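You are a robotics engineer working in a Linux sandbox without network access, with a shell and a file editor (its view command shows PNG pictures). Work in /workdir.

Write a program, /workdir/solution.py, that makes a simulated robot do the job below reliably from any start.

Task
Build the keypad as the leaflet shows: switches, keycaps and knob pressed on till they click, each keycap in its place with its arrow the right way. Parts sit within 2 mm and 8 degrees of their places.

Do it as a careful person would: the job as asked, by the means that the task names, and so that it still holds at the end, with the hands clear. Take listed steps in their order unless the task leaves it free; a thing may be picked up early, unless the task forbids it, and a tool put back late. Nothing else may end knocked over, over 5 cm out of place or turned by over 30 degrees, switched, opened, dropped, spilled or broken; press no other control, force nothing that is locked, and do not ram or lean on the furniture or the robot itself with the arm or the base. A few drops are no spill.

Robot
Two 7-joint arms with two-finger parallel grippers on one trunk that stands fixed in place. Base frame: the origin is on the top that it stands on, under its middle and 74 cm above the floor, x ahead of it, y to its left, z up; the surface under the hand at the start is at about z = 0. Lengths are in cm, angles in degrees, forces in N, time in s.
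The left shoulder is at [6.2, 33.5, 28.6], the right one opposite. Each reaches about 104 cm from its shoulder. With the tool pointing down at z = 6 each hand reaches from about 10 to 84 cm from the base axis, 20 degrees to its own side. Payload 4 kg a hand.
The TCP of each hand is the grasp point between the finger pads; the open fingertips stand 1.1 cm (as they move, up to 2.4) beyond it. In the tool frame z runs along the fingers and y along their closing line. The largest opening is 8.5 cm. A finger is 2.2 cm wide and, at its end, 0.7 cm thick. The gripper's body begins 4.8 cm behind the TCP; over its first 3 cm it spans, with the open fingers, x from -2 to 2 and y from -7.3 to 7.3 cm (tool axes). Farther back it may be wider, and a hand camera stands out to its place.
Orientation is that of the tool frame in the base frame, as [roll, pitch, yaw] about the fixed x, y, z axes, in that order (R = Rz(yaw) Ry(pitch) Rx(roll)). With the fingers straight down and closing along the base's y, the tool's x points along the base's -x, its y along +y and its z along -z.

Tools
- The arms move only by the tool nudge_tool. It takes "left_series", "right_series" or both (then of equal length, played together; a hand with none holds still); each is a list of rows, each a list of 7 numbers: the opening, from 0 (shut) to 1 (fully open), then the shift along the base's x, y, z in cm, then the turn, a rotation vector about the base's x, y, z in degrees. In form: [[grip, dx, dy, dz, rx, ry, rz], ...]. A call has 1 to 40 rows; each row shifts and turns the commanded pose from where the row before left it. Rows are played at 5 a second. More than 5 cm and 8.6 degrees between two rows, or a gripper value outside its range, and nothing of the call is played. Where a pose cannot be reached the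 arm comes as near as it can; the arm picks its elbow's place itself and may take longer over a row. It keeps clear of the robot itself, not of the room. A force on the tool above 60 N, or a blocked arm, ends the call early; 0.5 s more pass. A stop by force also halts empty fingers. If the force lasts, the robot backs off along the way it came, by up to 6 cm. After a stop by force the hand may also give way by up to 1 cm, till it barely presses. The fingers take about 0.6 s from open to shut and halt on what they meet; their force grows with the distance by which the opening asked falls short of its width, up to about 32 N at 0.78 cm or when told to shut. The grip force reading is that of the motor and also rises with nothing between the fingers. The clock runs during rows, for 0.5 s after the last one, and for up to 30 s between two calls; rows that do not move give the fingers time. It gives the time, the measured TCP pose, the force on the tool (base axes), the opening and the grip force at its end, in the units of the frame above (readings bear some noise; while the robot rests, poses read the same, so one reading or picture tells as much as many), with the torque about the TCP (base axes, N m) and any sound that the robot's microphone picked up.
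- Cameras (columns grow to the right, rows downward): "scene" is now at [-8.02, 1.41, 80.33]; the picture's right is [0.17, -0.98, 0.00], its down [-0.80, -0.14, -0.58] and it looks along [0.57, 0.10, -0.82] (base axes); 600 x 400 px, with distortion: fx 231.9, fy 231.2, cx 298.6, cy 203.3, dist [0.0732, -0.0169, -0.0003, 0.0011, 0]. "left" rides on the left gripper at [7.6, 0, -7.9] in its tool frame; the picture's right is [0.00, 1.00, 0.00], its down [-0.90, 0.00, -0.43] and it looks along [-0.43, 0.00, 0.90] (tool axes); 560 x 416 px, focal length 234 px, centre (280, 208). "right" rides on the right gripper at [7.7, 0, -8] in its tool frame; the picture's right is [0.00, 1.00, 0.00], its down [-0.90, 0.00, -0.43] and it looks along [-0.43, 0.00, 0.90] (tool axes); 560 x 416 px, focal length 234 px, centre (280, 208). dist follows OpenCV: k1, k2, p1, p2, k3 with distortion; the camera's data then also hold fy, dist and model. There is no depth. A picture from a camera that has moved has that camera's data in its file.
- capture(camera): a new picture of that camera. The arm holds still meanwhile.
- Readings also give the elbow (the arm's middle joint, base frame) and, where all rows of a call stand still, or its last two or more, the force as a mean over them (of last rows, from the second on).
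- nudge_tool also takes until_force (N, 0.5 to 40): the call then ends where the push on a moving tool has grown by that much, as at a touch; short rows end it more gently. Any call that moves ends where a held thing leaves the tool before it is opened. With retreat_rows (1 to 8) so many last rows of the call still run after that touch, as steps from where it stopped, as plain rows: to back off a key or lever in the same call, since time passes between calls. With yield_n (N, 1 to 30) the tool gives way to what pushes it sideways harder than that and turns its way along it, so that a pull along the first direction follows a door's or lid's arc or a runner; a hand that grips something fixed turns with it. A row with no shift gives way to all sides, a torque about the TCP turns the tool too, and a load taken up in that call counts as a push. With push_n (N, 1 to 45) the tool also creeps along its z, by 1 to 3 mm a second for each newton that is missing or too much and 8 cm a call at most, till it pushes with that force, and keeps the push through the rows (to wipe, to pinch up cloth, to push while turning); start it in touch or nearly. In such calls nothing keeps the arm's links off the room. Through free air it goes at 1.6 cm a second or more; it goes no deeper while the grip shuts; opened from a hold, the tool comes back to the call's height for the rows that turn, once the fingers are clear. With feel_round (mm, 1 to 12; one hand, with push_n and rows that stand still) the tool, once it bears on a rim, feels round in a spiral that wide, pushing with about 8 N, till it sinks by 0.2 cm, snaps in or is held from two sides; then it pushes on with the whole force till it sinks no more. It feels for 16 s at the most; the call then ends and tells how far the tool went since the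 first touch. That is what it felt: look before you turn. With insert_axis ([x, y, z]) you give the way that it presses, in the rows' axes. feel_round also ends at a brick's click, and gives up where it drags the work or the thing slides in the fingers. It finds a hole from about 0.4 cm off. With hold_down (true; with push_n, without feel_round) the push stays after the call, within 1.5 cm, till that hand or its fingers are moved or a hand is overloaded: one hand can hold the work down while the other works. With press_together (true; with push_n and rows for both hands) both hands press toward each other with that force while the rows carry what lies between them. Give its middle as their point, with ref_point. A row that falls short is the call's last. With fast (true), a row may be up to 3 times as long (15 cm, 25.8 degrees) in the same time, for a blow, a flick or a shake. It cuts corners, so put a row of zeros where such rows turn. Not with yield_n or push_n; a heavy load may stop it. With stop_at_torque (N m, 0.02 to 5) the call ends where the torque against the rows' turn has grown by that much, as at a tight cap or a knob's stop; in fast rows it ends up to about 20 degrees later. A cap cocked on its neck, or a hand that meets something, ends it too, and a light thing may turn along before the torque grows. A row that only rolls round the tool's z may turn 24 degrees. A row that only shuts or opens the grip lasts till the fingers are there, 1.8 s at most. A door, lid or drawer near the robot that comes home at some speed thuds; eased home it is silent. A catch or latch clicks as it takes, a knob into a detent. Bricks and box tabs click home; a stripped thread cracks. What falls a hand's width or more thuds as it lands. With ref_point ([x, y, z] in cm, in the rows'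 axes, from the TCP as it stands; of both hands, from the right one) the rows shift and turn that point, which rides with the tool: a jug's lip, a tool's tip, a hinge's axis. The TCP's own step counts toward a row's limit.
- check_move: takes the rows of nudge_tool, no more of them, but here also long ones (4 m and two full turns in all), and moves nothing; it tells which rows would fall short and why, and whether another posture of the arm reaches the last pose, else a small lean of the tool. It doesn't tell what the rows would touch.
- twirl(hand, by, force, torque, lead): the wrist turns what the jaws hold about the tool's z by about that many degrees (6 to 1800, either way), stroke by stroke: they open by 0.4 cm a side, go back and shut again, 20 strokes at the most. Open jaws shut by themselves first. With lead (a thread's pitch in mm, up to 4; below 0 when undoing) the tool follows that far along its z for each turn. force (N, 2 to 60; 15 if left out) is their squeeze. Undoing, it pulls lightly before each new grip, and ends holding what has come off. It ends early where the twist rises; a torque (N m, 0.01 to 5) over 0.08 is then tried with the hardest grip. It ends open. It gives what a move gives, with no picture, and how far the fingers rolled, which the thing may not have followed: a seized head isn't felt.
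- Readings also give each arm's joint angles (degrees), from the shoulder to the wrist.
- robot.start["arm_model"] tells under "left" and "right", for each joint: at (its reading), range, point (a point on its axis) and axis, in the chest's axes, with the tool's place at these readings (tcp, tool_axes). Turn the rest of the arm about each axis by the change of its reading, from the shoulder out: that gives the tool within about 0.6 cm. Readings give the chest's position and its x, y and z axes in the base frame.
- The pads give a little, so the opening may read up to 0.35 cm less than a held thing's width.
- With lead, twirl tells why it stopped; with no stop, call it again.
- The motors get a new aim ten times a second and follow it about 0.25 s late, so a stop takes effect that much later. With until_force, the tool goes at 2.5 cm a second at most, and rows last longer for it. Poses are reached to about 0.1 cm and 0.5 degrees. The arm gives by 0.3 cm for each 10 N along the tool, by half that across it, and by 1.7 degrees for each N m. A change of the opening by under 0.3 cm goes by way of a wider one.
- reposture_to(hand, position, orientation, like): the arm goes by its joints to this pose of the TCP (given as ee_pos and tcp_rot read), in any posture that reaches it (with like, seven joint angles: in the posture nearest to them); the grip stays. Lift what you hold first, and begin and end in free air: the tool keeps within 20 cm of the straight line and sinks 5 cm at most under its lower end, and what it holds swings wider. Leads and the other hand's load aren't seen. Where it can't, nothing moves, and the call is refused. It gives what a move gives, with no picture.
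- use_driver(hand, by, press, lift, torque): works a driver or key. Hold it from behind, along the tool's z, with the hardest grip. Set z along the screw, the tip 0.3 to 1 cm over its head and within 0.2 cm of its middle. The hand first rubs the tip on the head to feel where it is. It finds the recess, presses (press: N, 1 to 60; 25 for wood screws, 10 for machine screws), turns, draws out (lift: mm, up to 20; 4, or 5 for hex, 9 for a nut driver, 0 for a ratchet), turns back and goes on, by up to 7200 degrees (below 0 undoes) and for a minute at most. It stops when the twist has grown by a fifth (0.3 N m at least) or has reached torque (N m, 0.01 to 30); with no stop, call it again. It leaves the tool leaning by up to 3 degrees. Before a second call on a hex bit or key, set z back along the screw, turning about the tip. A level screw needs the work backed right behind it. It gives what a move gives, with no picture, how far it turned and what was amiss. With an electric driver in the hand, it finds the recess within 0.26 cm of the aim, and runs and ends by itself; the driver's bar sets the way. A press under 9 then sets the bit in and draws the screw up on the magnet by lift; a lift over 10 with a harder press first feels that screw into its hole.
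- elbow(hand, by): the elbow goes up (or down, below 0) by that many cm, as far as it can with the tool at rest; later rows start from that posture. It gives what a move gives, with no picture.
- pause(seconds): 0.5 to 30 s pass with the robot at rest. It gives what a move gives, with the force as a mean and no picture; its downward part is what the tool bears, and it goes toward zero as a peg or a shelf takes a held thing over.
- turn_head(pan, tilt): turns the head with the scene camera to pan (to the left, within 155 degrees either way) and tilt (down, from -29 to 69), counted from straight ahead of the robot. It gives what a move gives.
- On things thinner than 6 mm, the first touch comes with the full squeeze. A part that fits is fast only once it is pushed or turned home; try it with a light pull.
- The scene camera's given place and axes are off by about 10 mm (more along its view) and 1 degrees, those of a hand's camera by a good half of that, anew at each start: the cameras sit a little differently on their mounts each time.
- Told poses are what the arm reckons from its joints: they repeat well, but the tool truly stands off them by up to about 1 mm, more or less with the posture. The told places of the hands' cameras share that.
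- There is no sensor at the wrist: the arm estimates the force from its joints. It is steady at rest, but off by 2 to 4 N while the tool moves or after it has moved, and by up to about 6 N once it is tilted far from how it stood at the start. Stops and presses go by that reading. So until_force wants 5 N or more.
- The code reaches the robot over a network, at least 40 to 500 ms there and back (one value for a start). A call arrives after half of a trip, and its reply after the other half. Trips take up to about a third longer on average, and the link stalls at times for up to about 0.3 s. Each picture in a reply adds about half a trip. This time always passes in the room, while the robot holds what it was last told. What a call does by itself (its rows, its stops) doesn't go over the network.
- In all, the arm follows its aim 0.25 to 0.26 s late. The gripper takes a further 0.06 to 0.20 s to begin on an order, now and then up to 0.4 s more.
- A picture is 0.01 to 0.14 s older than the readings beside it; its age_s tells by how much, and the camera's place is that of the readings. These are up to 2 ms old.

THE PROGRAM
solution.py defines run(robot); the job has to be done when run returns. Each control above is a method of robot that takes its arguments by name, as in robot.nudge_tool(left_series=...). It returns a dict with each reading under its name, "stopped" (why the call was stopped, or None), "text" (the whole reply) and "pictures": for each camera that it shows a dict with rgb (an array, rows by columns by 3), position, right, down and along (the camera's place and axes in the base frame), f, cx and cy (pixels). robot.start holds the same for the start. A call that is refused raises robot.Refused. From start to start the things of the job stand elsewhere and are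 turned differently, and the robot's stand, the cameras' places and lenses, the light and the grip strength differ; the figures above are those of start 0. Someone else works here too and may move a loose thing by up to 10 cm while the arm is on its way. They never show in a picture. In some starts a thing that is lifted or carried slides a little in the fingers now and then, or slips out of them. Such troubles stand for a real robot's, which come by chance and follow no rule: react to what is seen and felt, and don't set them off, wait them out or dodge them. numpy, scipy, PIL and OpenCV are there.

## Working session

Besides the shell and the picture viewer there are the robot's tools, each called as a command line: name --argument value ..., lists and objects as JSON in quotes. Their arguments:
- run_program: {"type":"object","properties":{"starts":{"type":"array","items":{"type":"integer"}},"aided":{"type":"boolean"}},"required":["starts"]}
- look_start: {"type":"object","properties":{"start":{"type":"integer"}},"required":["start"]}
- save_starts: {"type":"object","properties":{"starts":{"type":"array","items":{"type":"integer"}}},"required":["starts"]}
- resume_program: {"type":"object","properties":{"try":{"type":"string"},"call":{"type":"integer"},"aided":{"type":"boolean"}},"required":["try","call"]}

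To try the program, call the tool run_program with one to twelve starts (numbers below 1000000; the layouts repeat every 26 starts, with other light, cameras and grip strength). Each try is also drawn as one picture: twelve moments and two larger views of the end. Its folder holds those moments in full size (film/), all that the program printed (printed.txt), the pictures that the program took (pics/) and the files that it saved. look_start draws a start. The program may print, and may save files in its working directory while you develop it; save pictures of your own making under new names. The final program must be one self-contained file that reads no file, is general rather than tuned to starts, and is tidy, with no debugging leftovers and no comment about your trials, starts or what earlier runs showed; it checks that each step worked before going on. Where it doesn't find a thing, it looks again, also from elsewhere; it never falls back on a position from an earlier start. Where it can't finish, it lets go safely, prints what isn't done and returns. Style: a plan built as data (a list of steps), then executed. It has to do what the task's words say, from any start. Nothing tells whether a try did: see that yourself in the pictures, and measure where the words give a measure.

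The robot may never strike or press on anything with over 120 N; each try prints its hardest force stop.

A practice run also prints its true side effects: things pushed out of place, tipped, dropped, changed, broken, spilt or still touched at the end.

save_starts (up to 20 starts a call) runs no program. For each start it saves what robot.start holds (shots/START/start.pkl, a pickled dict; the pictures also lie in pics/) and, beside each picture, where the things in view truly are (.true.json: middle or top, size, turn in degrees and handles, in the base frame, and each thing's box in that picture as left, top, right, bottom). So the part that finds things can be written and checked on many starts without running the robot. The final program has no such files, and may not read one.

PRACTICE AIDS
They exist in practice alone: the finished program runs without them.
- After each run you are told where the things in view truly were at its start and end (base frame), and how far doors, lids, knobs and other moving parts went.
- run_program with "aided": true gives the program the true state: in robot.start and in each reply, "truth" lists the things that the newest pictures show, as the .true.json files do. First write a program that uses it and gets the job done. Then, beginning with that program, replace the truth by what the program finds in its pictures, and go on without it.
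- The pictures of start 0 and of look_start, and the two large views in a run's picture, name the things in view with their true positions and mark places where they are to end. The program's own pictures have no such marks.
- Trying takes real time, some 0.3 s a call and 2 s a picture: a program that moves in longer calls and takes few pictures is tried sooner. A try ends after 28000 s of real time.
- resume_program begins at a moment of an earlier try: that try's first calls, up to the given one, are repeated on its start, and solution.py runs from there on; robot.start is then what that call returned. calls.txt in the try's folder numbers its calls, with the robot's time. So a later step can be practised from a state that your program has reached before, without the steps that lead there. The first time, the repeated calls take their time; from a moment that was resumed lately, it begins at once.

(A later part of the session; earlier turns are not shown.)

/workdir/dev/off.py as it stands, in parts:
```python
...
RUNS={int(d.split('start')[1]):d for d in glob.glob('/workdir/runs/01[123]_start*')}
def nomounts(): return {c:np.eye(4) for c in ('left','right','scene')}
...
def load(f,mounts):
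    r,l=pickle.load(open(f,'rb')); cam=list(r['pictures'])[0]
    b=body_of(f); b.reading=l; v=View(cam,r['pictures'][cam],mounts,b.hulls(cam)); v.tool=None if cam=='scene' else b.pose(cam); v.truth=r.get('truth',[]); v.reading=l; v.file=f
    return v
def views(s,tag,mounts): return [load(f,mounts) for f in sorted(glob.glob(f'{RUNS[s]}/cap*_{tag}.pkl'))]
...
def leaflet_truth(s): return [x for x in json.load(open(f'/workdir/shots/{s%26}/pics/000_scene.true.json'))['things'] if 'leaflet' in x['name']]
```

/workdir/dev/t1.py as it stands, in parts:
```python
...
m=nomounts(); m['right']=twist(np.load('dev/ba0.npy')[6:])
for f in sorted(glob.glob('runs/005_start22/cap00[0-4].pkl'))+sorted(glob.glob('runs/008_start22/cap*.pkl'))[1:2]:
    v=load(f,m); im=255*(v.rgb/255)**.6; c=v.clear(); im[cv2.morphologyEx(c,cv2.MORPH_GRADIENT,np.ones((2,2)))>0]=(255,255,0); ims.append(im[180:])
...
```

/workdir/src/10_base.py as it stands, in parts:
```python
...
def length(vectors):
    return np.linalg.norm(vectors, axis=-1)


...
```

```bash
cd /workdir && cat src/60_finding.py
```

```text
# ---------------------------------------------------------------- finding things in pictures

def warmth(image):
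    """How much redder than the grey table each pixel is: paper a little, wood a lot."""
    warm = (image[..., 0] - image[..., 2]) / (image.sum(2) + 10)
    pale = image.min(2)
    return warm - np.quantile(warm[pale >= np.quantile(pale, 0.8)], 0.35)


def leaflet_cues(view):
    """For each pixel: how much it looks like paper, and the strength and doubled direction of its edge."""
    image = cv2.medianBlur(cv2.morphologyEx(view.rgb, cv2.MORPH_CLOSE, np.ones((5, 5))), 5)
    paper = np.interp(warmth(image), (-0.08, -0.02, 0.01, 0.13, 0.2), (-3, 0, 1.5, 1.5, -4))
    printed = smooth((view.rgb.min(2) < 0.78 * image.min(2)).astype(np.float32), 3)
    paper = np.minimum(paper, 4 * printed)
    pale = np.log(smooth(image.mean(2), 0.8) + 60)
    slope = (cv2.Sobel(pale, -1, 1, 0) + 1j * cv2.Sobel(pale, -1, 0, 1)) / 8
    edges = slope ** 2 / (np.abs(slope) ** 2 + 0.015 ** 2)
    weight = view.clear() * (3 if view.camera == "scene" else 1)
    return np.dstack([paper, edges.real, edges.imag]).astype(np.float32) * weight[..., None]


def find_leaflet(views, near=None):
    """The leaflet's pose that has the most paper inside its outline and the most edges along it."""
    rim = np.vstack([np.linspace(*edge, 10)[1:-1] for edge in LEAFLET_EDGES])
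    front, top, back = np.array(LEAFLET_PROFILE)
    inside = [(x, *(front + (end - front) * share)) for x in np.linspace(-19, 19, 7)
              for end in (top, back) for share in (0.1, 0.4, 0.7, 0.92)]
    points = np.stack([inside, rim, rim + np.repeat(unit(np.diff(LEAFLET_EDGES, axis=1))[:, 0], 8, 0)])
    cues = [leaflet_cues(view) for view in views]

    def support(guesses, view, cue):
        heading, middle = np.exp(1j * np.radians(guesses[:, 2])), guesses[:, 0] + 1j * guesses[:, 1]
        plan = (points[..., 0] + 1j * points[..., 1])[..., None] * heading + middle
        placed = np.stack(np.broadcast_arrays(plan.real, plan.imag, points[..., 2:]), -1)
        pixels = np.clip(view.project(placed), -999, 9999).astype(np.float32)
        paper, edges = (cv2.remap(cue, some, None, cv2.INTER_LINEAR) for some in pixels[:2])
        behind = ((complex(*view.pose[:2, 3]) - middle) / heading).imag - front[0]
        facing = np.clip(1.3 - 1.5 * np.arctan2(behind, view.pose[2, 3]), 0, 1.5)
        paper = np.where(paper[..., 0] > 0, facing, 1) * paper[..., 0]
        u, v = np.moveaxis(unit(pixels[2] - pixels[1]), -1, 0)
        return (0.5 * paper + edges[..., 1] * (v * v - u * u) - edges[..., 2] * 2 * u * v).mean(0)

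    chance = np.random.default_rng(0)
    guesses = lattice(np.arange(0, 90, 4), np.arange(-60, 61, 4), np.arange(0, 360, 10))
    if near is not None:
        guesses = chance.normal((*near[:2, 3], yaw_of(near)), (1.5, 1.5, 2), (2000, 3))
    for blur, keep, spread in ((4, 300, 1.6), (2.5, 100, 0.8), (1.5, 50, 0.4), (1.5, 1, 0)):
        blurred = [smooth(cue, blur) * np.float32([near is None or 0.3, 1, 1]) for cue in cues]
        scores = np.concatenate([sum(support(some, *seen) for seen in zip(views, blurred))
                                 for some in np.array_split(guesses, len(guesses) // 1000 + 1)])
        guesses = chance.normal(guesses[np.argsort(-scores)[:keep]].repeat(40, 0), np.multiply(spread, (1, 1, 2.5)))
    return flat(*guesses[0]), scores.max()


def tones(rgb):
    """Brightness and two measures of colour that hardly change with the light."""
    red, green, blue = np.moveaxis(np.maximum(rgb, 0), -1, 0)
    level = (red + green + blue) / 3 + 30
    return np.stack([0.5 * np.log(level), (red - green) / level, (red + green - 2 * blue) / level / 2], -1)


@dataclass(eq=False)
class Spot:
    """Something of a part's size that stands out from its surroundings."""
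    point: np.ndarray
    strength: float
    tone: np.ndarray
    ground: np.ndarray

    def odds(self, kind):
        """How well its colour suits a kind of part, up to 1."""
        seen, usual = (self.tone - self.ground)[1:], (tones(np.array(kind.tint, float)) - self.ground)[1:]
        share = np.clip(seen @ usual / (usual @ usual + 1e-6), 0.55, 1.3)
        return float(np.exp(-(length(seen - share * usual) / 0.17) ** 2))


def find_spots(patch):
    filled = np.where(patch.valid > 0, patch.image, smooth(patch.image * patch.valid, patch.detail) / patch.support)
    ground = tones(cv2.medianBlur(np.clip(filled, 0, 255).astype(np.uint8), 2 * int(3.2 / patch.step) + 1).astype(np.float32))
    tone = tones(filled)
    sigma = 0.8 / patch.step
    contrast = smooth(length(smooth(tone - ground, 0.7)) * patch.valid[..., 0], sigma)
    xx, yy, xy = (cv2.Sobel(contrast, -1, *order) / 4 for order in ((2, 0), (0, 2), (1, 1)))
    strength = -((xx + yy) / 2 + np.hypot((xx - yy) / 2, xy)) * sigma ** 2 * patch.valid[..., 0]
    peaks = (strength == ndimage.maximum_filter(strength, int(2.2 / patch.step))) & (strength > 0.008)
    tone = smooth(tone, 0.4 / patch.step)
    return [Spot(patch.place((u, v)), strength[v, u], tone[v, u], ground[v, u]) for v, u in np.argwhere(peaks)]


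@dataclass(eq=False)
class Part:
    kind: Kind
    pose: np.ndarray
    score: float = 1.0

    @property
    def middle(self):
        return self.kind.middle(self.pose)


def alone(shape):
    return [(shape, np.eye(4))]


def close_ups(views, kind, pose, hulls=()):
    return [Patch(view, shift(*kind.middle(pose)), 1 + 0.6 * kind.width, 0.07, hulls) for view in views]


def rating(patches, kind, pose):
    """How sure it is that such a part lies there, by its usual colours and by those that suit best."""
    figure = alone(kind.shape)
    return float(np.mean([resemblance(patch, figure, pose, colours) for patch in patches
                          for colours in (None, patch.explain(figure, pose)[0])]))


def shows_stem(patch, pose):
    """Whether there is red where a switch would have its stem."""
    red = tones(smooth(patch.image, 1.5)) @ (0, 1, -0.8)
    near = length(np.dstack(np.indices(red.shape)[::-1]) - patch.project(apply(pose, (0, 0, 1.75)))) < 0.3 / patch.step
    return red.max(where=near, initial=0) > 0.17


def identify(views, points, kinds, hulls=()):
    """The part that best explains the views, if it rests on one of the points; None if none does."""
    guesses = []
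    for point in points:
        patches = [Patch(view, shift(*point + UP), 3.6, 0.12, hulls) for view in views]
        for kind, patch in itertools.product(kinds, patches):
            for tilt in kind.tilts:
                poses = [kind.resting(point, yaw, tilt) for yaw in range(0, 360 if tilt % 180 else min(kind.period, 90), 15)]
                _, found = patch.match(alone(kind.shape), poses, 1.4, 0.65)[0]
                for pose in (found @ turn("z", angle) for angle in range(0, kind.period if tilt < 180 else 1, 90)):
                    score = np.mean([resemblance(other, alone(kind.shape), pose) for other in patches])
                    guesses.append((score + 0.08 * (tilt == 0), kind, pose, tilt, point[2]))
    guesses.sort(key=lambda guess: -guess[0])
    parts = []
    for score, kind, pose, tilt, floor in guesses[:8]:
        if score > max(0.4, guesses[0][0] - 0.15):
            patches = close_ups(views, kind, pose, hulls)
            steady = floor < 1 and abs(tilt % 90) < 5
            spread = (1, 1, 0.1, 0, 0, 20) if steady or len(views) < 2 else (1, 1, 0.3, 8, 8, 20)
            pose, _ = fit(patches, alone(kind.shape), pose, spread, patches[0].frame)
            score = rating(patches, kind, pose) + 0.03 * steady
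            if kind is SWITCH and not any(shows_stem(patch, pose) for patch in patches):
                score -= 0.12 if tilt > 120 and floor == 0 else 0.25
            parts.append(Part(kind, pose, score))
    return max((part for part in parts if part.score > 0.66), key=lambda part: part.score, default=None)


def find_table(patch, anchors):
    """Outline of the stretch without wood that surrounds the anchors."""
    plain = (warmth(smooth(patch.image, 1) * patch.valid) < 0.11) & (patch.valid[..., 0] > 0)
    labels, _ = ndimage.label(ndimage.binary_erosion(plain, iterations=int(1.8 / patch.step)))
    points = patch.place(np.dstack(np.indices(plain.shape)[::-1]))[..., :2]
    near = np.any([length(points - anchor[:2, 3]) < 10 for anchor in anchors], 0)
    return cv2.convexHull(points[near | np.isin(labels, labels[near & (labels > 0)])].astype(np.float32))


def find_flat(view, figure, size, near=None, reach=16, turns=range(-36, 37, 3), hulls=()):
    """Score and pose of the case or the tray: about a known pose, or else anywhere on the table."""
    step = float(np.clip(view.pose[2, 3] / 150, 0.16, 0.3))
    if near is None:
        near, reach, turns = shift(45), 60, range(0, 360, 4)
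    patch = Patch(view, shift(*near[:2, 3], size[2]), reach + size[0] / 2 + 3, step, hulls)
    return patch.match(figure, [near @ turn("z", angle) for angle in turns], reach)[0]


def refine_flat(view, figure, size, pose, hulls=()):
    for step in (0.14, 0.07):
        patch = Patch(view, pose @ shift(z=size[2]), (size[0] / 2 + 1, size[1] / 2 + 0.8), step, hulls)
        pose, _ = fit([patch], figure, pose, (1, 1, 0, 0, 0, 5), pose, size[0] / 3)
    return pose


def sight_holes(view, case):
    """Where in the picture the middles of the empty case's holes are, and which of them can be seen."""
    middle = shift(*HOLES.mean(0))
    for step, spread in ((0.16, (1, 1, 2, 0, 0, 5)), (0.06, (1, 1, 1, 1, 1, 3))):
        case, _ = fit([Patch(view, case @ middle, (7.8, 1.9), step)], alone(CASE), case, spread, case @ middle, 5)
    return view.project(apply(case, HOLES)), view.shows(apply(case, HOLES))


def solve_mount(sightings, case):
    """The camera's correction and the case's pose that suit all sightings, and the error left in pixels."""
    def errors(values):
        holes = apply(flat(*values[6:]), HOLES)
        return np.concatenate([(view.project(holes, view.told @ twist(values[:6])) - pixels)[seen].ravel()
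                               for view, pixels, seen in sightings] + [0.3 * values[:6]])

    result = least_squares(errors, np.r_[np.zeros(6), case[:2, 3], yaw_of(case)])
    return twist(result.x[:6]), flat(*result.x[6:]), np.sqrt(np.mean(result.fun ** 2))
```

```bash
cd /workdir && cat src/70_scout.py; cat dev/off.py
```

```text
# ---------------------------------------------------------------- keeping track of the table

SIGHT_LINE = np.array([-0.26, 0.0, 0.966])
VIEWPOINTS = lattice(range(0, 360, 30), (-20, 0, 20, 40, 60), (1, 1.35, 1.9))


class Scout:
    """Looks with the three cameras and keeps what is known about the things on the table."""

    def __init__(self, body):
        self.body = body
        self.mounts = {camera: np.eye(4) for camera in (*HANDS, "scene")}
        self.leaflet = self.case = self.tray = self.table = self.focus = None
        self.doubt = 3.5
        self.spots, self.parts, self.seated = [], [], []
        self.chance = np.random.default_rng(0)

    def capture(self, camera):
        picture = self.body.call("capture", camera=camera)["pictures"][camera]
        return View(camera, picture, self.mounts, self.body.hulls(camera))

    def keypad(self):
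        """The figure of the case with what is on it so far."""
        pieces = {SHAFT_AT: (SHAFT, shift(SHAFT_AT))}
        pieces.update({x: (SWITCH_TOP if kind is SWITCH else kind.shape, shift(x, 0, kind.seat))
                       for kind, x in self.seated})
        return alone(CASE) + list(pieces.values())

    def screens(self):
        return [leaflet_hull(self.leaflet, self.doubt)]

    def boxes(self, without=None):
        """All that the arms have to keep clear of."""
        if self.leaflet is None:
            return [block(shift(70), (100, 200, 28))]
        return [*leaflet_boxes(self.leaflet, self.doubt), block(self.tray, TRAY_SIZE), block(self.case, CASE_SIZE),
                block(self.case @ shift(SHAFT_AT), (0.7, 0.7, 3.7)),
                *(kind.box(self.case @ shift(x, 0, kind.seat)) for kind, x in self.seated),
                *(part.kind.box(part.pose) for part in self.parts if part is not without),
                *(Box(shift(*spot.point), (1.3, 1.3, 1)) for spot in self.spots if spot.strength > 0.04)]

    def inland(self, point):
        """How far a point is from the table's edge."""
        return cv2.pointPolygonTest(self.table, (float(point[0]), float(point[1])), True)

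    def park(self, hands=HANDS):
        for hand in hands:
            if not self.body.parked(hand):
                self.body.travel(hand, PARKED, self.boxes())

    def go(self, hand, posture, pose):
        self.park([other for other in HANDS if other != hand])
        self.body.travel(hand, posture, self.boxes(), pose)

    def look(self, point, distance, hands=HANDS, unlike=()):
        """Takes a picture of a point with a hand's camera, from another side than the views in unlike."""
        poses = np.array([flat(*point[:2], yaw, point[2]) @ FINGERS_DOWN @ turn("y", pitch)
                          @ shift(*-(CAMERA_MOUNT[:3, 3] + SIGHT_LINE * distance * farther))
                          for yaw, pitch, farther in VIEWPOINTS])
        lines = (poses @ CAMERA_MOUNT)[:, :3, 3] - point
        extra = np.abs(VIEWPOINTS[:, 1] - 5) / 60 + 5 * (VIEWPOINTS[:, 2] - 1) + self.chance.uniform(0, 0.3, len(poses))
        for view in unlike:
            apart = np.degrees(np.arccos(np.clip(unit(lines) @ unit(view.pose[:3, 3] - point), -1, 1)))
            extra += np.maximum(0, 32 - apart) / 8 + 1.5 * np.maximum(0, poses[:, :3, 1] @ view.pose[:3, 0] - 0.3)
        way = point + unit(lines)[:, None] * np.geomspace(1.5, distance, 12)[:, None]
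        for box in leaflet_boxes(self.leaflet, 0.5) + MAST:
            extra += 10 * (box.distance(way).min(1) < 0)
        choices = []
        for hand in hands:
            costs, postures = self.body.options(hand, poses, self.boxes(), 1.2)
            costs += extra + 2 * self.body.parked(hand)
            choices += [(costs[i], hand, postures[i], poses[i]) for i in np.argsort(costs)[:3] if np.isfinite(costs[i])]
        for _, hand, posture, pose in sorted(choices, key=lambda choice: choice[0]):
            with suppress(Setback):
                self.go(hand, posture, pose)
                return self.capture(hand)
        raise Setback("no camera gets there")

    def survey(self):
        """Finds the case, the tray, the table's outline and the leaflet from high above."""
        views = []
        for hand in HANDS:
            self.body.nudge(hand, (0, 0, max(0.0, 42 - self.body.pose(hand)[2, 3])), pace=4.5)
            views.append(self.capture(hand))
        self.park()
        views += [self.capture(hand) for hand in HANDS]
        for pan in (0, 25, -25):
            self.body.call("turn_head", pan=pan, tilt=60)
            scene = self.capture("scene")
            case_score, self.case = find_flat(scene, self.keypad(), CASE_SIZE)
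            tray_score, self.tray = find_flat(scene, alone(TRAY), TRAY_SIZE)
            leaflet, leaflet_score = find_leaflet(views + [scene])
            if case_score > 0.55 and tray_score > 0.47 and leaflet_score > 1.2:
                self.leaflet = leaflet
                return
        raise Setback("the case, the tray and the leaflet are not all in view")

    def calibrate(self, hand):
        """Finds out how a hand's camera truly sits, from views of the case's holes."""
        sightings = []
        for distance in (24, 17, 14, 15, 19):
            view = self.look(apply(self.case, HOLES.mean(0)), distance, [hand], [seen[0] for seen in sightings])
            score, case = find_flat(view, self.keypad(), CASE_SIZE, self.case)
            sightings.append((view, *sight_holes(view, case)))
            mount, case, error = solve_mount(sightings, case)
            if score < 0.42 or error > 0.6:
                self.find_case([hand])
                raise Setback("the views of the case do not agree")
            self.mounts[hand], self.case = mount, case

    def measure(self):
        """Takes a closer look at the leaflet and the tray, and lists what may be parts."""
        views = [self.look(apply(self.leaflet, (0, -2, 8)), 52)]
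        views.append(self.look(apply(self.leaflet, (0, -2, 8)), 52, unlike=views))
        self.leaflet, _ = find_leaflet(views, self.leaflet)
        self.doubt = 0.9
        self.overlook()
        view = self.look(self.tray[:3, 3] + UP, 26)
        score, tray = find_flat(view, alone(TRAY), TRAY_SIZE, self.tray, 8)
        if score < 0.4:
            raise Setback("the tray is not where it seemed")
        self.tray = refine_flat(view, alone(TRAY), TRAY_SIZE, tray)

    def overlook(self):
        """Lists anew, with the head's camera, what may be parts."""
        self.park()
        view = self.capture("scene")
        _, case = find_flat(view, self.keypad(), CASE_SIZE, self.case)
        _, tray = find_flat(view, alone(TRAY), TRAY_SIZE, self.tray)
        patch = Patch(view, shift(45, 0, 1), 68, 0.25, [leaflet_hull(self.leaflet, 2)])
        self.table = find_table(patch, (case, tray))
        offset = self.case[:3, 3] - case[:3, 3]
        if length(offset) < 6:
            self.mounts["scene"] = inverse(view.told) @ shift(*offset) @ view.pose
            self.table += offset[:2].astype(np.float32)
        self.spots = []
        self.note_spots(view, (45, 0), 68)

    def note_spots(self, view, middle, half):
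        """Replaces the spots that a view covers by those that it shows, and returns these."""
        patch = Patch(view, shift(*middle[:2], 1), half, 0.25, self.screens())
        if self.spots:
            points = np.array([spot.point for spot in self.spots])
            covered = view.shows(points, self.screens()) & (np.abs(points[:, :2] - middle[:2]).max(1) < half - 1)
            self.spots = list(itertools.compress(self.spots, ~covered))
        taken = [patch.project(apply(self.case, (x, 0, kind.seat + 0.8 * kind.height))) for kind, x in self.seated]
        spots = [spot for spot in find_spots(patch) if self.inland(spot.point) > -1
                 and all(length(patch.project(spot.point) - cell) * patch.step > 1.1 for cell in taken)]
        fixtures = [block(self.case, np.add(CASE_SIZE, 1)).corners(), block(self.tray, TRAY_SIZE).corners()]
        for spot, apart in zip(spots, view.shows(np.reshape([spot.point for spot in spots], (-1, 3)), fixtures)):
            spot.strength = spot.strength if apart else min(spot.strength, 0.02)
        self.spots += [spot for spot in spots if all(length(spot.point - part.middle) > 2 for part in self.parts)]
        return spots

    def find_case(self, hands):
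        """Finds the case anew, after it may have been moved."""
        for distance in (26, 40, 26, 55, 26):
            view = self.look(self.case[:3, 3] + 2 * UP, distance, hands)
            score, case = find_flat(view, self.keypad(), CASE_SIZE, self.case, 20, range(0, 360, 3), self.screens())
            if score > 0.42:
                self.case = refine_flat(view, self.keypad(), CASE_SIZE, case)
                if view.shows(block(self.case, CASE_SIZE).corners()).mean() > 0.6:
                    return
        raise Setback("the case is not in view")

    def supports(self, view, point):
        """The points, on the table, the tray or the keypad, on which a thing seen toward a point may rest."""
        eye = view.pose[:3, 3]
        tray, case = block(self.tray, TRAY_SIZE), block(self.case, CASE_SIZE)
        for floor, box in ((0, None), (0.8, tray), (1.6, tray), (1.8, case), (2.3, case), (3.0, case), (3.7, case)):
            foot = eye + (point - eye) * (floor + 1 - eye[2]) / (point[2] - eye[2]) - UP
            low = foot * (1 - UP) + 0.8 * UP
            if box.distance(low) < 0.3 if box else min(tray.distance(low), case.distance(low)) > -0.5:
                yield foot

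    def inspect(self, point, kind, thorough):
        """Looks at a place from two sides and tells the parts there apart; returns those that it is sure of."""
        self.spots = [spot for spot in self.spots if length(spot.point - point) > 0.1]
        self.parts = [part for part in self.parts if length(part.middle - point) > 0.1]
        first = self.look(point, 17)
        second = self.look(point, 16, [first.camera], [first])
        if length(self.tray[:3, 3] - point) < 11:
            self.tray = refine_flat(second, alone(TRAY), TRAY_SIZE, self.tray)
        leads = [(spot.point, [other for other in KINDS if other in (kind, SWITCH) or spot.odds(other) > 0.1])
                 for spot in self.note_spots(second, point, 20) if thorough or spot.strength > 0.02]
        leads += [(pocket + UP, [SWITCH]) for pocket in apply(self.tray, POCKETS)]
        found, cleared = [], []
        for lead, kinds in leads:
            around = lead + lattice((-0.9, 0.9), (-0.9, 0.9), [0])
            views = [view for view in (second, first) if view.shows(around).all()]
            if length(lead - point) < 8 and second in views:
                part = identify(views, list(self.supports(second, lead)), kinds, self.screens())
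                found += [(part, len(views))] if part else []
                cleared.append(lead)
        self.spots = [spot for spot in self.spots if all(length(spot.point - lead) > 0.1 for lead in cleared)
                      and length(spot.point - point) > 3]
        self.parts = [part for part in self.parts if length(part.middle - point) > 7 or not second.shows(part.middle)[0]]
        for part, _ in sorted(found, key=lambda item: item[0].score):
            self.parts = [other for other in self.parts if length(other.middle - part.middle) > 1.6] + [part]
        return [part for part, count in found if count == 2 and part in self.parts and length(part.middle - point) < 4]

    def next_lead(self, kind, least):
        """Where a part of a kind most likely is."""
        leads = [(1 + part.score - (tilt_of(part.pose) > 10) * 1.1, part.middle) for part in self.parts if part.kind is kind]
        leads += [(spot.odds(kind) * min(1, spot.strength / 0.06), spot.point) for spot in self.spots]
        leads = [(odds - length(point - self.focus) / 200, point) for odds, point in leads if odds > least]
        return max(leads, key=lambda lead: lead[0], default=(0, None))[1]

    def look_round(self):
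        with suppress(Setback):
            self.note_spots(self.look(self.focus, 34), self.focus, 28)

    def sweep(self):
        for point in lattice(range(15, 100, 24), range(-60, 61, 24), [1]):
            if self.inland(point) > 2 and length(point - self.case[:3, 3]) < 60:
                self.focus = point
                self.look_round()

    def find(self, kind, thorough=False):
        """Finds a loose part of a kind, searching ever more widely."""
        for widen, least in ((None, 0.5), (self.look_round, 0.4), (self.overlook, 0.2), (self.sweep, 0.1)):
            if widen:
                widen()
            for _ in range(8):
                point = self.next_lead(kind, least)
                if point is None:
                    break
                self.focus = point
                with suppress(Setback):
                    parts = [part for part in self.inspect(point, kind, thorough or least < 0.3) if part.kind is kind]
                    if parts:
                        return min(parts, key=lambda part: tilt_of(part.pose) - 20 * part.score)
        raise Setback(f"no {kind.name} was found")
import glob,pickle,sys,time
for f in sorted(glob.glob('/workdir/src/*.py')): exec(compile(open(f).read(),f,'exec'))
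np.set_printoptions(precision=3,suppress=True,linewidth=170)
cv2.setNumThreads(1)
RUNS={int(d.split('start')[1]):d for d in glob.glob('/workdir/runs/01[123]_start*')}
def nomounts(): return {c:np.eye(4) for c in ('left','right','scene')}
BODIES={}
class Fake:
    def __init__(s,n): s.start=pickle.load(open(f'/workdir/shots/{n%26}/start.pkl','rb'))
def body_of(f):
    n=int(f.split('start')[1].split('/')[0])
    if n not in BODIES: BODIES[n]=Body(Fake(n))
    return BODIES[n]
def load(f,mounts):
    r,l=pickle.load(open(f,'rb')); cam=list(r['pictures'])[0]
    b=body_of(f); b.reading=l; v=View(cam,r['pictures'][cam],mounts,b.hulls(cam)); v.tool=None if cam=='scene' else b.pose(cam); v.truth=r.get('truth',[]); v.reading=l; v.file=f
    return v
def views(s,tag,mounts): return [load(f,mounts) for f in sorted(glob.glob(f'{RUNS[s]}/cap*_{tag}.pkl'))]
def thing(v,name): return [x for x in v.truth if name in x['name']]
def tpose(x,z=0): return flat(x['centre'][0],x['centre'][1],x['yaw'],z)
def wrap(a,p=360): return (a+p/2)%p-p/2
def sheet(ims,cols,out='/workdir/dev/g.png',scale=1):
    h=max(i.shape[0] for i in ims); w=max(i.shape[1] for i in ims)
    ims=[np.pad(np.clip(i,0,255).astype(np.uint8),((0,h-i.shape[0]),(0,w-i.shape[1]),(0,0))) for i in ims]
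    while len(ims)%cols: ims.append(ims[0]*0)
    im=np.vstack([np.hstack(ims[i:i+cols]) for i in range(0,len(ims),cols)])
    cv2.imwrite(out,cv2.resize(im[:,:,::-1],None,fx=scale,fy=scale,interpolation=cv2.INTER_CUBIC if scale>1 else cv2.INTER_AREA))
I4=np.eye(4)
import os
if os.path.exists('/workdir/dev/mounts.pkl'): MOUNTS=pickle.load(open('/workdir/dev/mounts.pkl','rb'))
def closeups(tag,name,starts=None):
    """(start, view, truth) with the thing nearest to the aim"""
    for s in starts or sorted(RUNS):
        for v in views(s,tag,MOUNTS[s]):
            c=thing(v,name)
            if not c: continue
            x=min(c,key=lambda x:length(v.project(x['centre'],v.told)-(280,165)))
            if length(v.project(x['centre'],v.told)-(280,165))<12: yield s,v,x
import json
def leaflet_truth(s): return [x for x in json.load(open(f'/workdir/shots/{s%26}/pics/000_scene.true.json'))['things'] if 'leaflet' in x['name']]
```

```bash
cd /workdir && cat dev/lib1.py | head -120; ls; ls runs | head -80; sed -n '/^def run/,$p' dev/collect_solution.py
```

```text
import numpy as np, cv2, pickle
from scipy.spatial.transform import Rotation as Rot

def rot_of(rpy): return Rot.from_euler('xyz', rpy, degrees=True).as_matrix()
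def down(yaw=0.0):
    return Rot.from_euler('z', yaw, degrees=True).as_matrix() @ np.diag([-1.0, 1.0, -1.0])
CAM_P=np.array([7.65,0,-7.95]); CAM_A=np.array([-0.428,0,0.904])
class R0:
    def __init__(s, robot):
        s.r=robot; s.last=robot.start; s.grip={'left':1.0,'right':1.0}; s.n=0
    def pose(s,h): return np.array(s.last[h+'_ee_pos'],float), rot_of(s.last[h+'_tcp_rot'])
    def show(s,h,tag=''):
        l=s.last
        print(tag,'t',l['t'],l[h+'_ee_pos'],l[h+'_tcp_rot'],'F',l[h+'_contact_force'],'op',l[h+'_opening'],l[h+'_grasp_force'],'q',l[h+'_joint angles'],'stop',l['stopped'])
    def go(s,h,p,R=None,grip=None,step=4.5,astep=8,hold=0,**kw):
        p0,R0_=s.pose(h)
        if R is None: R=R0_
        if grip is not None: s.grip[h]=grip
        d=np.array(p,float)-p0; rv=Rot.from_matrix(R@R0_.T).as_rotvec(degrees=True)
        n=max(1,int(np.ceil(max(np.linalg.norm(d)/step,np.linalg.norm(rv)/astep))))
        rows=[[s.grip[h],*(d/n),*(rv/n)]]*n+[[s.grip[h],0,0,0,0,0,0]]*hold
        while rows:
            s.last=s.r.nudge_tool(**{h+'_series':[list(map(float,r)) for r in rows[:40]]},**kw); rows=rows[40:]
            if s.last['stopped']: break
        s.show(h,'go')
        return s.last
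    def cap(s,c):
        r=s.r.capture(camera=c)
        pickle.dump((r,s.last),open(f'cap{s.n:03d}.pkl','wb')); s.n+=1
        return r
    def look(s,h,target,R,dist):
        p=np.array(target,float)-R@(CAM_P+CAM_A*dist)
        s.go(h,p,R,hold=1); return s.cap(h)
def Ry(a): return Rot.from_euler('y',a,degrees=True).as_matrix()
def Rz(a): return Rot.from_euler('z',a,degrees=True).as_matrix()
class R1(R0):
    cmd={}
    def pose(s,h):
        return s.cmd.get(h) or R0.pose(s,h)
    def go(s,h,p,R=None,**kw):
        if R is None: R=s.pose(h)[1]
        r=R0.go(s,h,p,R,**kw)
        extra={k:v for k,v in r.items() if k not in BASE and 'stopped' not in k}
        if extra: print('    ',extra)
        s.cmd[h]=None if (r['stopped'] or 'push_n' in kw or any('reach' in k for k in r)) else (np.array(p,float),R)
        return r
    def show(s,h,tag=''):
        l=s.last
        print(tag,l['t'],l[h+'_ee_pos'],l[h+'_tcp_rot'],'F',l[h+'_contact_force'],'op',l[h+'_opening'],l[h+'_grasp_force'],(l['stopped'] or '')[:20])
BASE=['stopped','text','t','truth','pictures','chest position','chest axes','head pan, tilt']+[h+k for h in('left','right') for k in ['_ee_pos','_tcp_rot','_contact_force','_wrist_torque','_opening','_grasp_force','_joint angles','_elbow','_mean force'," joints allow a turn about the tool's z of"]]
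def case(x,y,z): return np.array([53.867,-1.359,0])+Rz(39)@[x,y,z]
def truth(r,near):
    print('   truth',[(x['name'],x['centre'],x['yaw'],x['tilt'],x['foot_top_z']) for x in r['truth'] if np.linalg.norm(np.array(x['centre'][:2])-near[:2])<2])
def exact(b,h,p,R=None):
    sh=b.show; b.show=lambda *a:None
    b.go(h,p,R,hold=1); e=np.array(p)-b.last[h+'_ee_pos']; b.go(h,p+e,hold=1); b.show=sh
    return e
def trial(b,h,x0,dx,dy,z0,z1,yaw,F=10):
    e=exact(b,h,case(x0+dx,dy,z0),down(yaw))
    sh=b.show; b.show=lambda *a:None
    r=b.go(h,case(x0+dx,dy,z1)+e,step=0.1,until_force=F)
    b.show=sh
    p=Rz(-39)@(np.array(r[h+'_ee_pos'])-case(x0,0,0))
    print('trial',dx,dy,yaw,'->',p.round(2),r[h+'_contact_force'],r.get('heard'),(r['stopped'] or '')[:18],r[h+'_opening'])
    return r.get('heard')
def pick(b,h,p,yaw,g):
    b.go(h,[p[0],p[1],9],down(yaw),grip=g); exact(b,h,np.array(p)); b.go(h,b.pose(h)[0],grip=0,hold=3); b.cap(h); b.go(h,[p[0],p[1],9]); truth(b.cap(h),np.array(p))
def leave(b,h,g):
    p=np.array(b.last[h+'_ee_pos']); b.go(h,p,hold=1); b.go(h,p,grip=g,hold=2); b.go(h,[p[0],p[1],9]); truth(b.cap(h),p)
dev
pics
runs
shots
solution.py
src
start0
002_start1
004_start1
005_start22
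006_start22
007_start22
008_start22
009_start22
010_start1
011_start27
011_start29
011_start31
011_start39
012_start26
012_start28
012_start30
012_start32
012_start33
012_start34
012_start35
012_start36
012_start37
012_start38
012_start40
013_start41
013_start42
013_start43
013_start44
013_start45
013_start46
013_start47
013_start48
013_start49
013_start50
013_start51
def run(robot):
    b=Body(robot); t0=time.time()
    boxes=leaflet_boxes(pose_of(thing(robot.start,'leaflet')[0]))
    for h in HANDS: b.nudge(h,(0,0,42-b.pose(h)[2,3]),pace=4.5); shot(b,h,'raised')
    for h in HANDS: b.travel(h,PARKED,boxes); shot(b,h,'parked')
    b.call('turn_head',pan=0,tilt=60); r=shot(b,'scene','scene')
    def look(target,dist,tag,yaws=range(0,360,30),hands=HANDS):
        G,c=viewposes(np.array(target,float),dist,yaws)
        best=None
        for h in hands:
            k,Q=b.options(h,G,boxes,1.5); k=k+c+(0 if np.abs(b.posture(h)-PARKED).max()>10 else 1.5); i=k.argmin()
            if best is None or k[i]<best[0]: best=(k[i],h,Q[i],G[i])
        k,h,q,g=best
        if not np.isfinite(k): print('no view',tag,target); return
        o=HANDS[h=='left']
        try:
            if np.abs(b.posture(o)-PARKED).max()>10: b.travel(o,PARKED,boxes)
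            b.travel(h,q,boxes,g)
        except Setback as e: print(tag,target,e); return
        if np.abs(b.posture(h)-q).max()>8: print('posture',b.posture(h),q.round())
        return shot(b,h,tag),g
    for nm in ('switch','keycap'):
        look(np.mean([x['centre'] for x in thing(r,nm)],0),38,'over')
    sw=thing(r,'switch'); first='left' if np.mean([x['centre'][1] for x in sw])>0 else 'right'
    rest=thing(r,'keycap')+thing(r,'knob')
    for h,things in ((first,sw),(HANDS[first=='left'],rest)):
        y0=None
        for dy,dist in ((0,20),(-80,14),(0,13),(80,17)):
            c=apply(pose_of(thing(r,'case')[0]),(-2.4,0,2.2))
            o=look(c,dist,'cal',range(0,360,30) if y0 is None else [y0+dy+k for k in (-20,0,20)],[h])
            if o:
                r=o[0]
                if y0 is None: y0=yaw_of(o[1])+180
        for x in things:
            o=look(x['centre'],15,x['name'].replace(' ',''))
            if o and x['tilt']>5: look(x['centre'],15,'second',[yaw_of(o[1])+180+k for k in (-90,90,120,-120)])
    print(b.reading['t'],time.time()-t0)
```

```bash
cd /workdir && cat dev/summ.py; python - <<'E'
import json
t=json.load(open('shots/1/pics/000_scene.true.json'))
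for x in t['things']: print({k:v for k,v in x.items() if k!='box'})
print([k for k in t])
E
```

```text
import json,pickle,numpy as np
for s in range(26):
    d=pickle.load(open(f'shots/{s}/start.pkl','rb'))
    t=json.load(open(f'shots/{s}/pics/000_scene.true.json'))['things']
    print('==',s,d['left_ee_pos'],d['right_ee_pos'],d['head pan, tilt'],d['chest position'],d['pictures']['scene']['position'],d['pictures']['scene']['f'],d['pictures']['left']['f'],d['pictures']['right']['f'],d['pictures']['left']['rgb'].shape)
    print('   '+'; '.join(f"{x['name']} {x['centre']} {x['yaw']:.0f}"+(f" {x['size']}" if 'keycap' not in x['name'] and 'switch' not in x['name'] else '')+(f" tilt{x['tilt']}" if x['tilt'] else '') for x in t))
{'name': 'keypad case', 'centre': [21.9, 9.2, 1.9], 'size': [23.0, 5.4, 3.7], 'yaw': -19.0, 'tilt': 0, 'foot_top_z': [0.0, 3.7]}
{'name': 'key switch', 'centre': [20.7, 44.2, 1.8], 'size': [1.6, 1.6, 2.0], 'yaw': -90.0, 'tilt': 0, 'foot_top_z': [0.8, 2.8]}
{'name': 'blue keycap', 'centre': [29.3, -19.4, 0.6], 'size': [2.0, 2.0, 1.2], 'yaw': -63.0, 'tilt': 0, 'foot_top_z': [0.0, 1.2]}
{'name': 'key switch', 'centre': [20.7, 40.0, 1.8], 'size': [1.6, 1.6, 2.0], 'yaw': -90.0, 'tilt': 0, 'foot_top_z': [0.8, 2.8]}
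{'name': 'green keycap', 'centre': [22.3, -2.2, 0.6], 'size': [2.0, 2.0, 1.2], 'yaw': -121.0, 'tilt': 0, 'foot_top_z': [0.0, 1.2]}
{'name': 'key switch', 'centre': [34.5, 22.3, 1.0], 'size': [1.6, 1.6, 2.0], 'yaw': -148.0, 'tilt': 0, 'foot_top_z': [0.0, 2.0]}
{'name': 'orange keycap', 'centre': [29.3, -30.4, 0.6], 'size': [2.0, 2.0, 1.2], 'yaw': -2.0, 'tilt': 0, 'foot_top_z': [0.0, 1.2]}
{'name': 'key switch', 'centre': [29.7, 45.1, 0.8], 'size': [1.6, 1.6, 2.0], 'yaw': -165.0, 'tilt': 92, 'foot_top_z': [0.0, 1.6]}
{'name': 'purple keycap', 'centre': [16.4, -23.6, 0.6], 'size': [2.0, 2.0, 1.2], 'yaw': -175.0, 'tilt': 0, 'foot_top_z': [0.0, 1.2]}
{'name': 'key switch', 'centre': [25.8, 30.4, 1.0], 'size': [1.6, 1.6, 2.0], 'yaw': 139.0, 'tilt': 0, 'foot_top_z': [0.0, 2.0]}
{'name': 'teal keycap', 'centre': [16.0, -15.4, 0.6], 'size': [2.0, 2.0, 1.2], 'yaw': -72.0, 'tilt': 0, 'foot_top_z': [0.0, 1.2]}
{'name': 'key switch', 'centre': [21.1, 27.0, 1.0], 'size': [1.6, 1.6, 2.0], 'yaw': -43.0, 'tilt': 0, 'foot_top_z': [0.0, 2.0]}
{'name': 'red keycap', 'centre': [29.4, -14.5, 0.6], 'size': [2.0, 2.0, 1.2], 'yaw': -44.0, 'tilt': 0, 'foot_top_z': [0.0, 1.2]}
{'name': 'copper knob', 'centre': [30.5, -0.8, 0.9], 'size': [2.8, 2.8, 1.8], 'yaw': 5.0, 'tilt': 0, 'foot_top_z': [0.0, 1.8]}
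{'name': 'leaflet', 'centre': [51.8, 10.3, 13.3], 'size': [42.0, 19.3, 26.5], 'yaw': -101.0, 'tilt': 0, 'foot_top_z': [0.0, 26.5]}
['time_s', 'things']
```

View /workdir/start0/pics/000_scene.png

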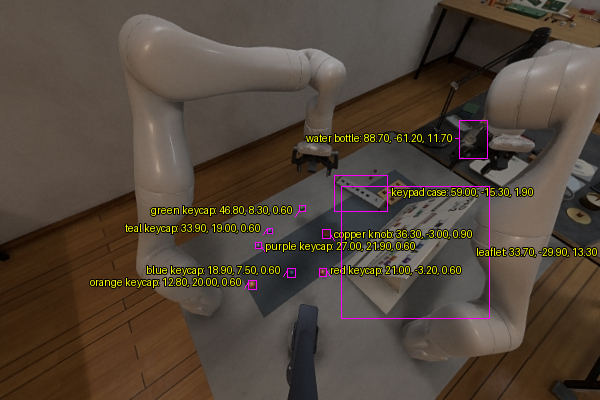

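```bash
cd /workdir && cat > dev/layouts.py <<'E'
exec(open('dev/off.py').read())
LAY={}
for s in sorted(RUNS):
    v=views(s,'scene',nomounts())[0]
    things=list(v.truth)
    for f in sorted(glob.glob(RUNS[s]+'/cap*.pkl')):
        r,l=pickle.load(open(f,'rb'))
        for x in r.get('truth',[]):
            same=[y for y in things if y['name']==x['name']]
            if not same or ('switch' in x['name'] and len(same)<6 and min(length(np.subtract(y['centre'],x['centre'])) for y in same)>1): things.append(x)
    if not any('leaflet' in x['name'] for x in things): things+=leaflet_truth(s)
    LAY[s%26]=things
    c=[x for x in things if 'case' in x['name']][0]
    print(s%26,'case',c['centre'][:2],c['yaw'],'n sw',sum('switch' in x['name'] for x in things),[(x['name'],x['centre']) for x in things if not any(k in x['name'] for k in ('switch','keycap','knob','case','leaflet'))])
pickle.dump(LAY,open('dev/layouts.pkl','wb'))
E
python dev/layouts.py
```

```text
0 case [59.0, -15.3] -121.0 n sw 6 [('lid', [88.7, -61.2, 22.0]), ('water bottle', [88.7, -61.2, 11.7])]
1 case [21.9, 9.2] -19.0 n sw 6 [('water bottle', [25.5, 81.0, 11.7]), ('kitchen scale', [40.0, 88.5, 1.9])]
2 case [45.7, 5.4] 1.0 n sw 7 [('water bottle', [-11.6, -46.3, 11.7])]
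3 case [54.2, -20.6] 125.0 n sw 6 [('water bottle', [-16.0, -9.5, 11.7]), ('kitchen scale', [-23.5, 5.0, 1.9]), ('red pencil', [-14.8, 24.3, 8.0])]
4 case [40.6, 13.6] 30.0 n sw 6 [('lid', [81.7, -47.0, 22.0]), ('water bottle', [81.7, -47.0, 11.7])]
5 case [54.6, -5.0] -31.0 n sw 6 [('water bottle', [39.5, -76.0, 11.7]), ('lid', [39.5, -76.0, 22.0])]
6 case [31.6, -5.9] 1.0 n sw 6 [('water bottle', [-11.6, -46.3, 11.7]), ('lid', [-11.6, -46.3, 22.0])]
7 case [43.4, -13.9] 102.0 n sw 6 [('water bottle', [39.5, -76.0, 11.7]), ('desk lamp', [51.5, -87.7, 23.8]), ('kitchen scale', [25.0, -83.5, 1.9])]
8 case [50.9, 3.8] -75.0 n sw 6 [('water bottle', [39.5, -66.0, 11.7]), ('lid', [39.5, -66.0, 22.0])]
9 case [15.1, 3.3] -113.0 n sw 6 [('water bottle', [25.5, 71.0, 11.7]), ('red pencil', [59.3, 69.8, 8.0])]
10 case [39.8, 1.7] 146.0 n sw 6 [('lid', [88.7, -54.1, 22.0]), ('water bottle', [88.7, -54.1, 11.7])]
11 case [44.8, -1.6] 114.0 n sw 6 [('lid', [88.7, -54.1, 22.0]), ('water bottle', [88.7, -54.1, 11.7])]
12 case [52.8, -3.4] 166.0 n sw 6 [('lid', [88.7, -54.1, 22.0]), ('water bottle', [88.7, -54.1, 11.7])]
13 case [51.5, -27.7] -44.0 n sw 6 []
14 case [55.1, -15.0] 101.0 n sw 6 [('water bottle', [-16.0, -9.5, 11.7])]
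15 case [20.0, 12.7] -165.0 n sw 6 [('lid', [25.5, 71.0, 22.0]), ('water bottle', [25.5, 71.0, 11.7]), ('kitchen scale', [40.0, 78.5, 1.9])]
16 case [50.1, 3.2] -46.0 n sw 6 [('lid', [88.7, -54.1, 22.0]), ('water bottle', [88.7, -54.1, 11.7]), ('red pencil', [64.0, -77.1, 8.0])]
17 case [50.3, 6.2] 34.0 n sw 6 [('water bottle', [88.7, -54.1, 11.7]), ('lid', [88.7, -54.1, 22.0])]
18 case [52.9, 0.6] -69.0 n sw 6 [('water bottle', [44.5, -71.0, 11.7]), ('lid', [44.5, -71.0, 22.0])]
19 case [44.8, 7.3] -135.0 n sw 6 [('lid', [88.7, -54.1, 22.0]), ('water bottle', [88.7, -54.1, 11.7]), ('red pencil', [64.0, -77.1, 8.0])]
20 case [57.6, 14.6] -112.0 n sw 6 [('water bottle', [126.0, 9.5, 11.7]), ('lid', [126.0, 9.5, 22.0])]
21 case [46.5, -24.5] -18.0 n sw 6 [('water bottle', [-16.0, -9.5, 11.7]), ('lid', [-16.0, -9.5, 22.0])]
22 case [49.0, 2.2] 40.0 n sw 6 [('lid', [39.5, -66.0, 22.0]), ('water bottle', [39.5, -66.0, 11.7])]
23 case [51.3, 3.1] -115.0 n sw 6 [('lid', [88.7, -54.1, 22.0]), ('water bottle', [88.7, -54.1, 11.7])]
24 case [51.5, 1.1] -137.0 n sw 6 [('water bottle', [88.7, -54.1, 11.7])]
25 case [62.9, -4.8] -31.0 n sw 6 [('water bottle', [44.5, -71.0, 11.7])]
```

```bash
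cd /workdir && ls runs/013_start45 | head -8; ls runs/013_start45/pics | head -6; cat runs/013_start45/pics/$(ls runs/013_start45/pics | grep json | sed -n 5p) | head -c 700; echo; head -5 runs/013_start45/calls.txt; du -sh runs; df -h . | tail -1; cat runs/008_start22/printed.txt | head -40
```

```text
calls.txt
cap000_raised.pkl
cap001_raised.pkl
cap002_parked.pkl
cap003_parked.pkl
cap004_scene.pkl
cap005_over.pkl
cap006_over.pkl
000_left.json
000_left.png
000_right.json
000_right.png
000_scene.json
000_scene.png
{"position": [34.09, -19.16, 50.09], "right": [-0.0009, 1.0, 0.0017], "down": [0.902, 0.0001, 0.4317], "along": [0.4317, 0.0019, -0.902], "f": 233.6, "cx": 280.0, "cy": 208.0, "age_s": 0.102}
1 1.4 s nudge_tool
2 1.6 s capture
3 2.8 s nudge_tool
4 2.9 s capture
5 7.6 s reposture_to
970M	runs
/dev/vda        252G  2.4G   79G   3% /
go 149.2 [43.98, 19.99, 10.0] [-179.7, 0.1, -89.8] F [0.9, -0.9, 0.6] op 8.53 0.0 
go 151.6 [47.17, 19.78, 9.01] [179.8, -0.2, -25.1] F [1.6, -0.5, 0.9] op 3.35 0.1 
go 155.7 [47.18, 19.67, 2.68] [179.9, -0.2, -25.0] F [1.5, -0.8, 0.7] op 1.94 31.5 
go 157.0 [47.16, 19.69, 8.99] [179.8, -0.3, -25.0] F [1.1, -0.3, -1.2] op 1.94 31.6 
   truth [('green keycap', [47.2, 19.7, 6.9], 155.0, 1, [6.3, 7.5])]
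go 159.6 [47.09, -6.69, 9.06] [180.0, -0.4, 38.9] F [0.2, -0.7, 1.4] op 1.94 31.3 
trial 0.5 0 219 -> [0.54 0.   5.64] [-0.1, -0.6, 0.8] None stopped in row 16  1.94
trial 0.35 0 219 -> [0.4  0.03 5.64] [1.5, -1.4, 2.0] None stopped in row 16  1.94
trial 0 0.3 219 -> [0.12 0.24 5.65] [0.5, -1.9, 2.3] None stopped in row 16  1.94
trial 0.25 0 219 -> [ 0.37 -0.06  5.65] [0.3, -1.2, 0.7] None stopped in row 16  1.94
     {'heard': 'snap'}
trial 0 0.2 219 -> [-0.03  0.07  5.24] [2.4, -3.0, -0.1] snap stopped in row 19  1.94
go 190.7 [47.01, -6.65, 5.27] [179.7, -0.2, 39.3] F [3.2, -1.6, -0.8] op 1.94 31.6 
     {'heard': 'pop'}
go 192.2 [47.02, -6.65, 5.26] [179.7, -0.1, 39.3] F [2.9, -1.0, -0.6] op 3.35 0.1 
go 193.0 [47.0, -6.66, 9.05] [179.9, -0.3, 39.3] F [1.5, -0.8, -0.3] op 3.35 0.0 
   truth [('green keycap', [47.0, -6.7, 3.2], -141.0, 0, [2.6, 3.8]), ('key switch', [47.0, -6.7, 2.4], 129.0, 0, [1.4, 3.4])]
go 196.3 [42.07, 16.3, 9.02] [-179.7, 0.0, -51.1] F [0.3, -2.4, 0.0] op 4.28 0.1 
go 200.5 [42.09, 16.16, 2.91] [-179.7, 0.0, -51.0] F [1.3, -1.0, -0.8] op 2.81 31.8 
go 201.7 [42.1, 16.2, 9.02] [-179.7, 0.0, -51.0] F [2.2, -0.7, -2.2] op 2.81 31.4 
   truth [('copper knob', [42.1, 16.2, 7.0], 4.0, 0, [6.1, 7.9])]
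go 205.1 [60.12, 3.84, 8.99] [-179.5, 0.2, 38.7] F [2.3, -1.3, 0.2] op 2.81 31.6 
trial 0.6 0 219 -> [1.03 0.02 5.67] [1.6, -1.2, 0.5] None stopped in row 27  2.81
trial 0.35 0 219 -> [ 0.46 -0.05  5.83] [2.7, 0.2, 1.3] None stopped in row 22  2.81
trial 0 0.3 219 -> [0.31 0.01 5.61] [2.3, -1.0, 1.0] None stopped in row 26  2.81
trial 0.25 0 219 -> [0.33 0.03 5.6 ] [0.9, -2.5, 1.7] None stopped in row 26  2.77
trial 0 0.2 219 -> [0.12 0.06 5.61] [4.1, 1.0, 0.9] None stopped in row 26  2.77
trial 0.2 0 219 -> [ 0.33 -0.05  5.57] [3.0, -2.2, -1.0] None stopped in row 27  2.77
trial 0.15 0 219 -> [ 0.6  -0.08  4.98] [1.8, -1.4, 0.5] None stopped in row 30  2.77
trial 0.1 0 219 -> [ 0.44 -0.01  4.94] [1.8, -0.2, 11.6] None  2.77
trial 0 0 219 -> [ 0.07 -0.02  4.95] [0.8, -2.0, 2.2] None stopped in row 30  2.77
go 280.2 [60.08, 3.72, 4.94] [179.8, 0.2, 39.2] F [0.4, -2.1, 1.7] op 2.77 31.3 
go 281.8 [60.09, 3.72, 4.94] [179.8, 0.2, 39.2] F [0.8, -1.8, 0.8] op 4.25 0.1 
go 282.7 [60.05, 3.69, 8.88] [179.8, 0.2, 39.2] F [1.8, -1.5, 0.1] op 4.25 0.1 
   truth [('copper knob', [60.8, 2.6, 3.6], 129.0, 89, [1.6, 5.5])]
go 285.3 [39.99, -20.9, 8.97] [-179.6, 0.1, -0.3] F [1.9, -1.7, -0.7] op 3.02 0.1 
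go 289.4 [40.1, -20.77, 4.27] [-179.8, -0.2, -0.1] F [0.8, -1.3, 1.1] op 1.55 32.5 
go 290.6 [40.04, -20.87, 8.98] [-179.8, -0.2, -0.1] F [1.1, -2.0, 0.6] op 1.55 31.6 
   truth [('key switch', [40.0, -20.9, 6.5], 89.0, 1, [5.5, 7.5])]
go 292.7 [50.96, -3.69, 8.93] [-179.7, -0.1, 38.9] F [1.5, -1.3, -0.1] op 1.55 31.5 
```

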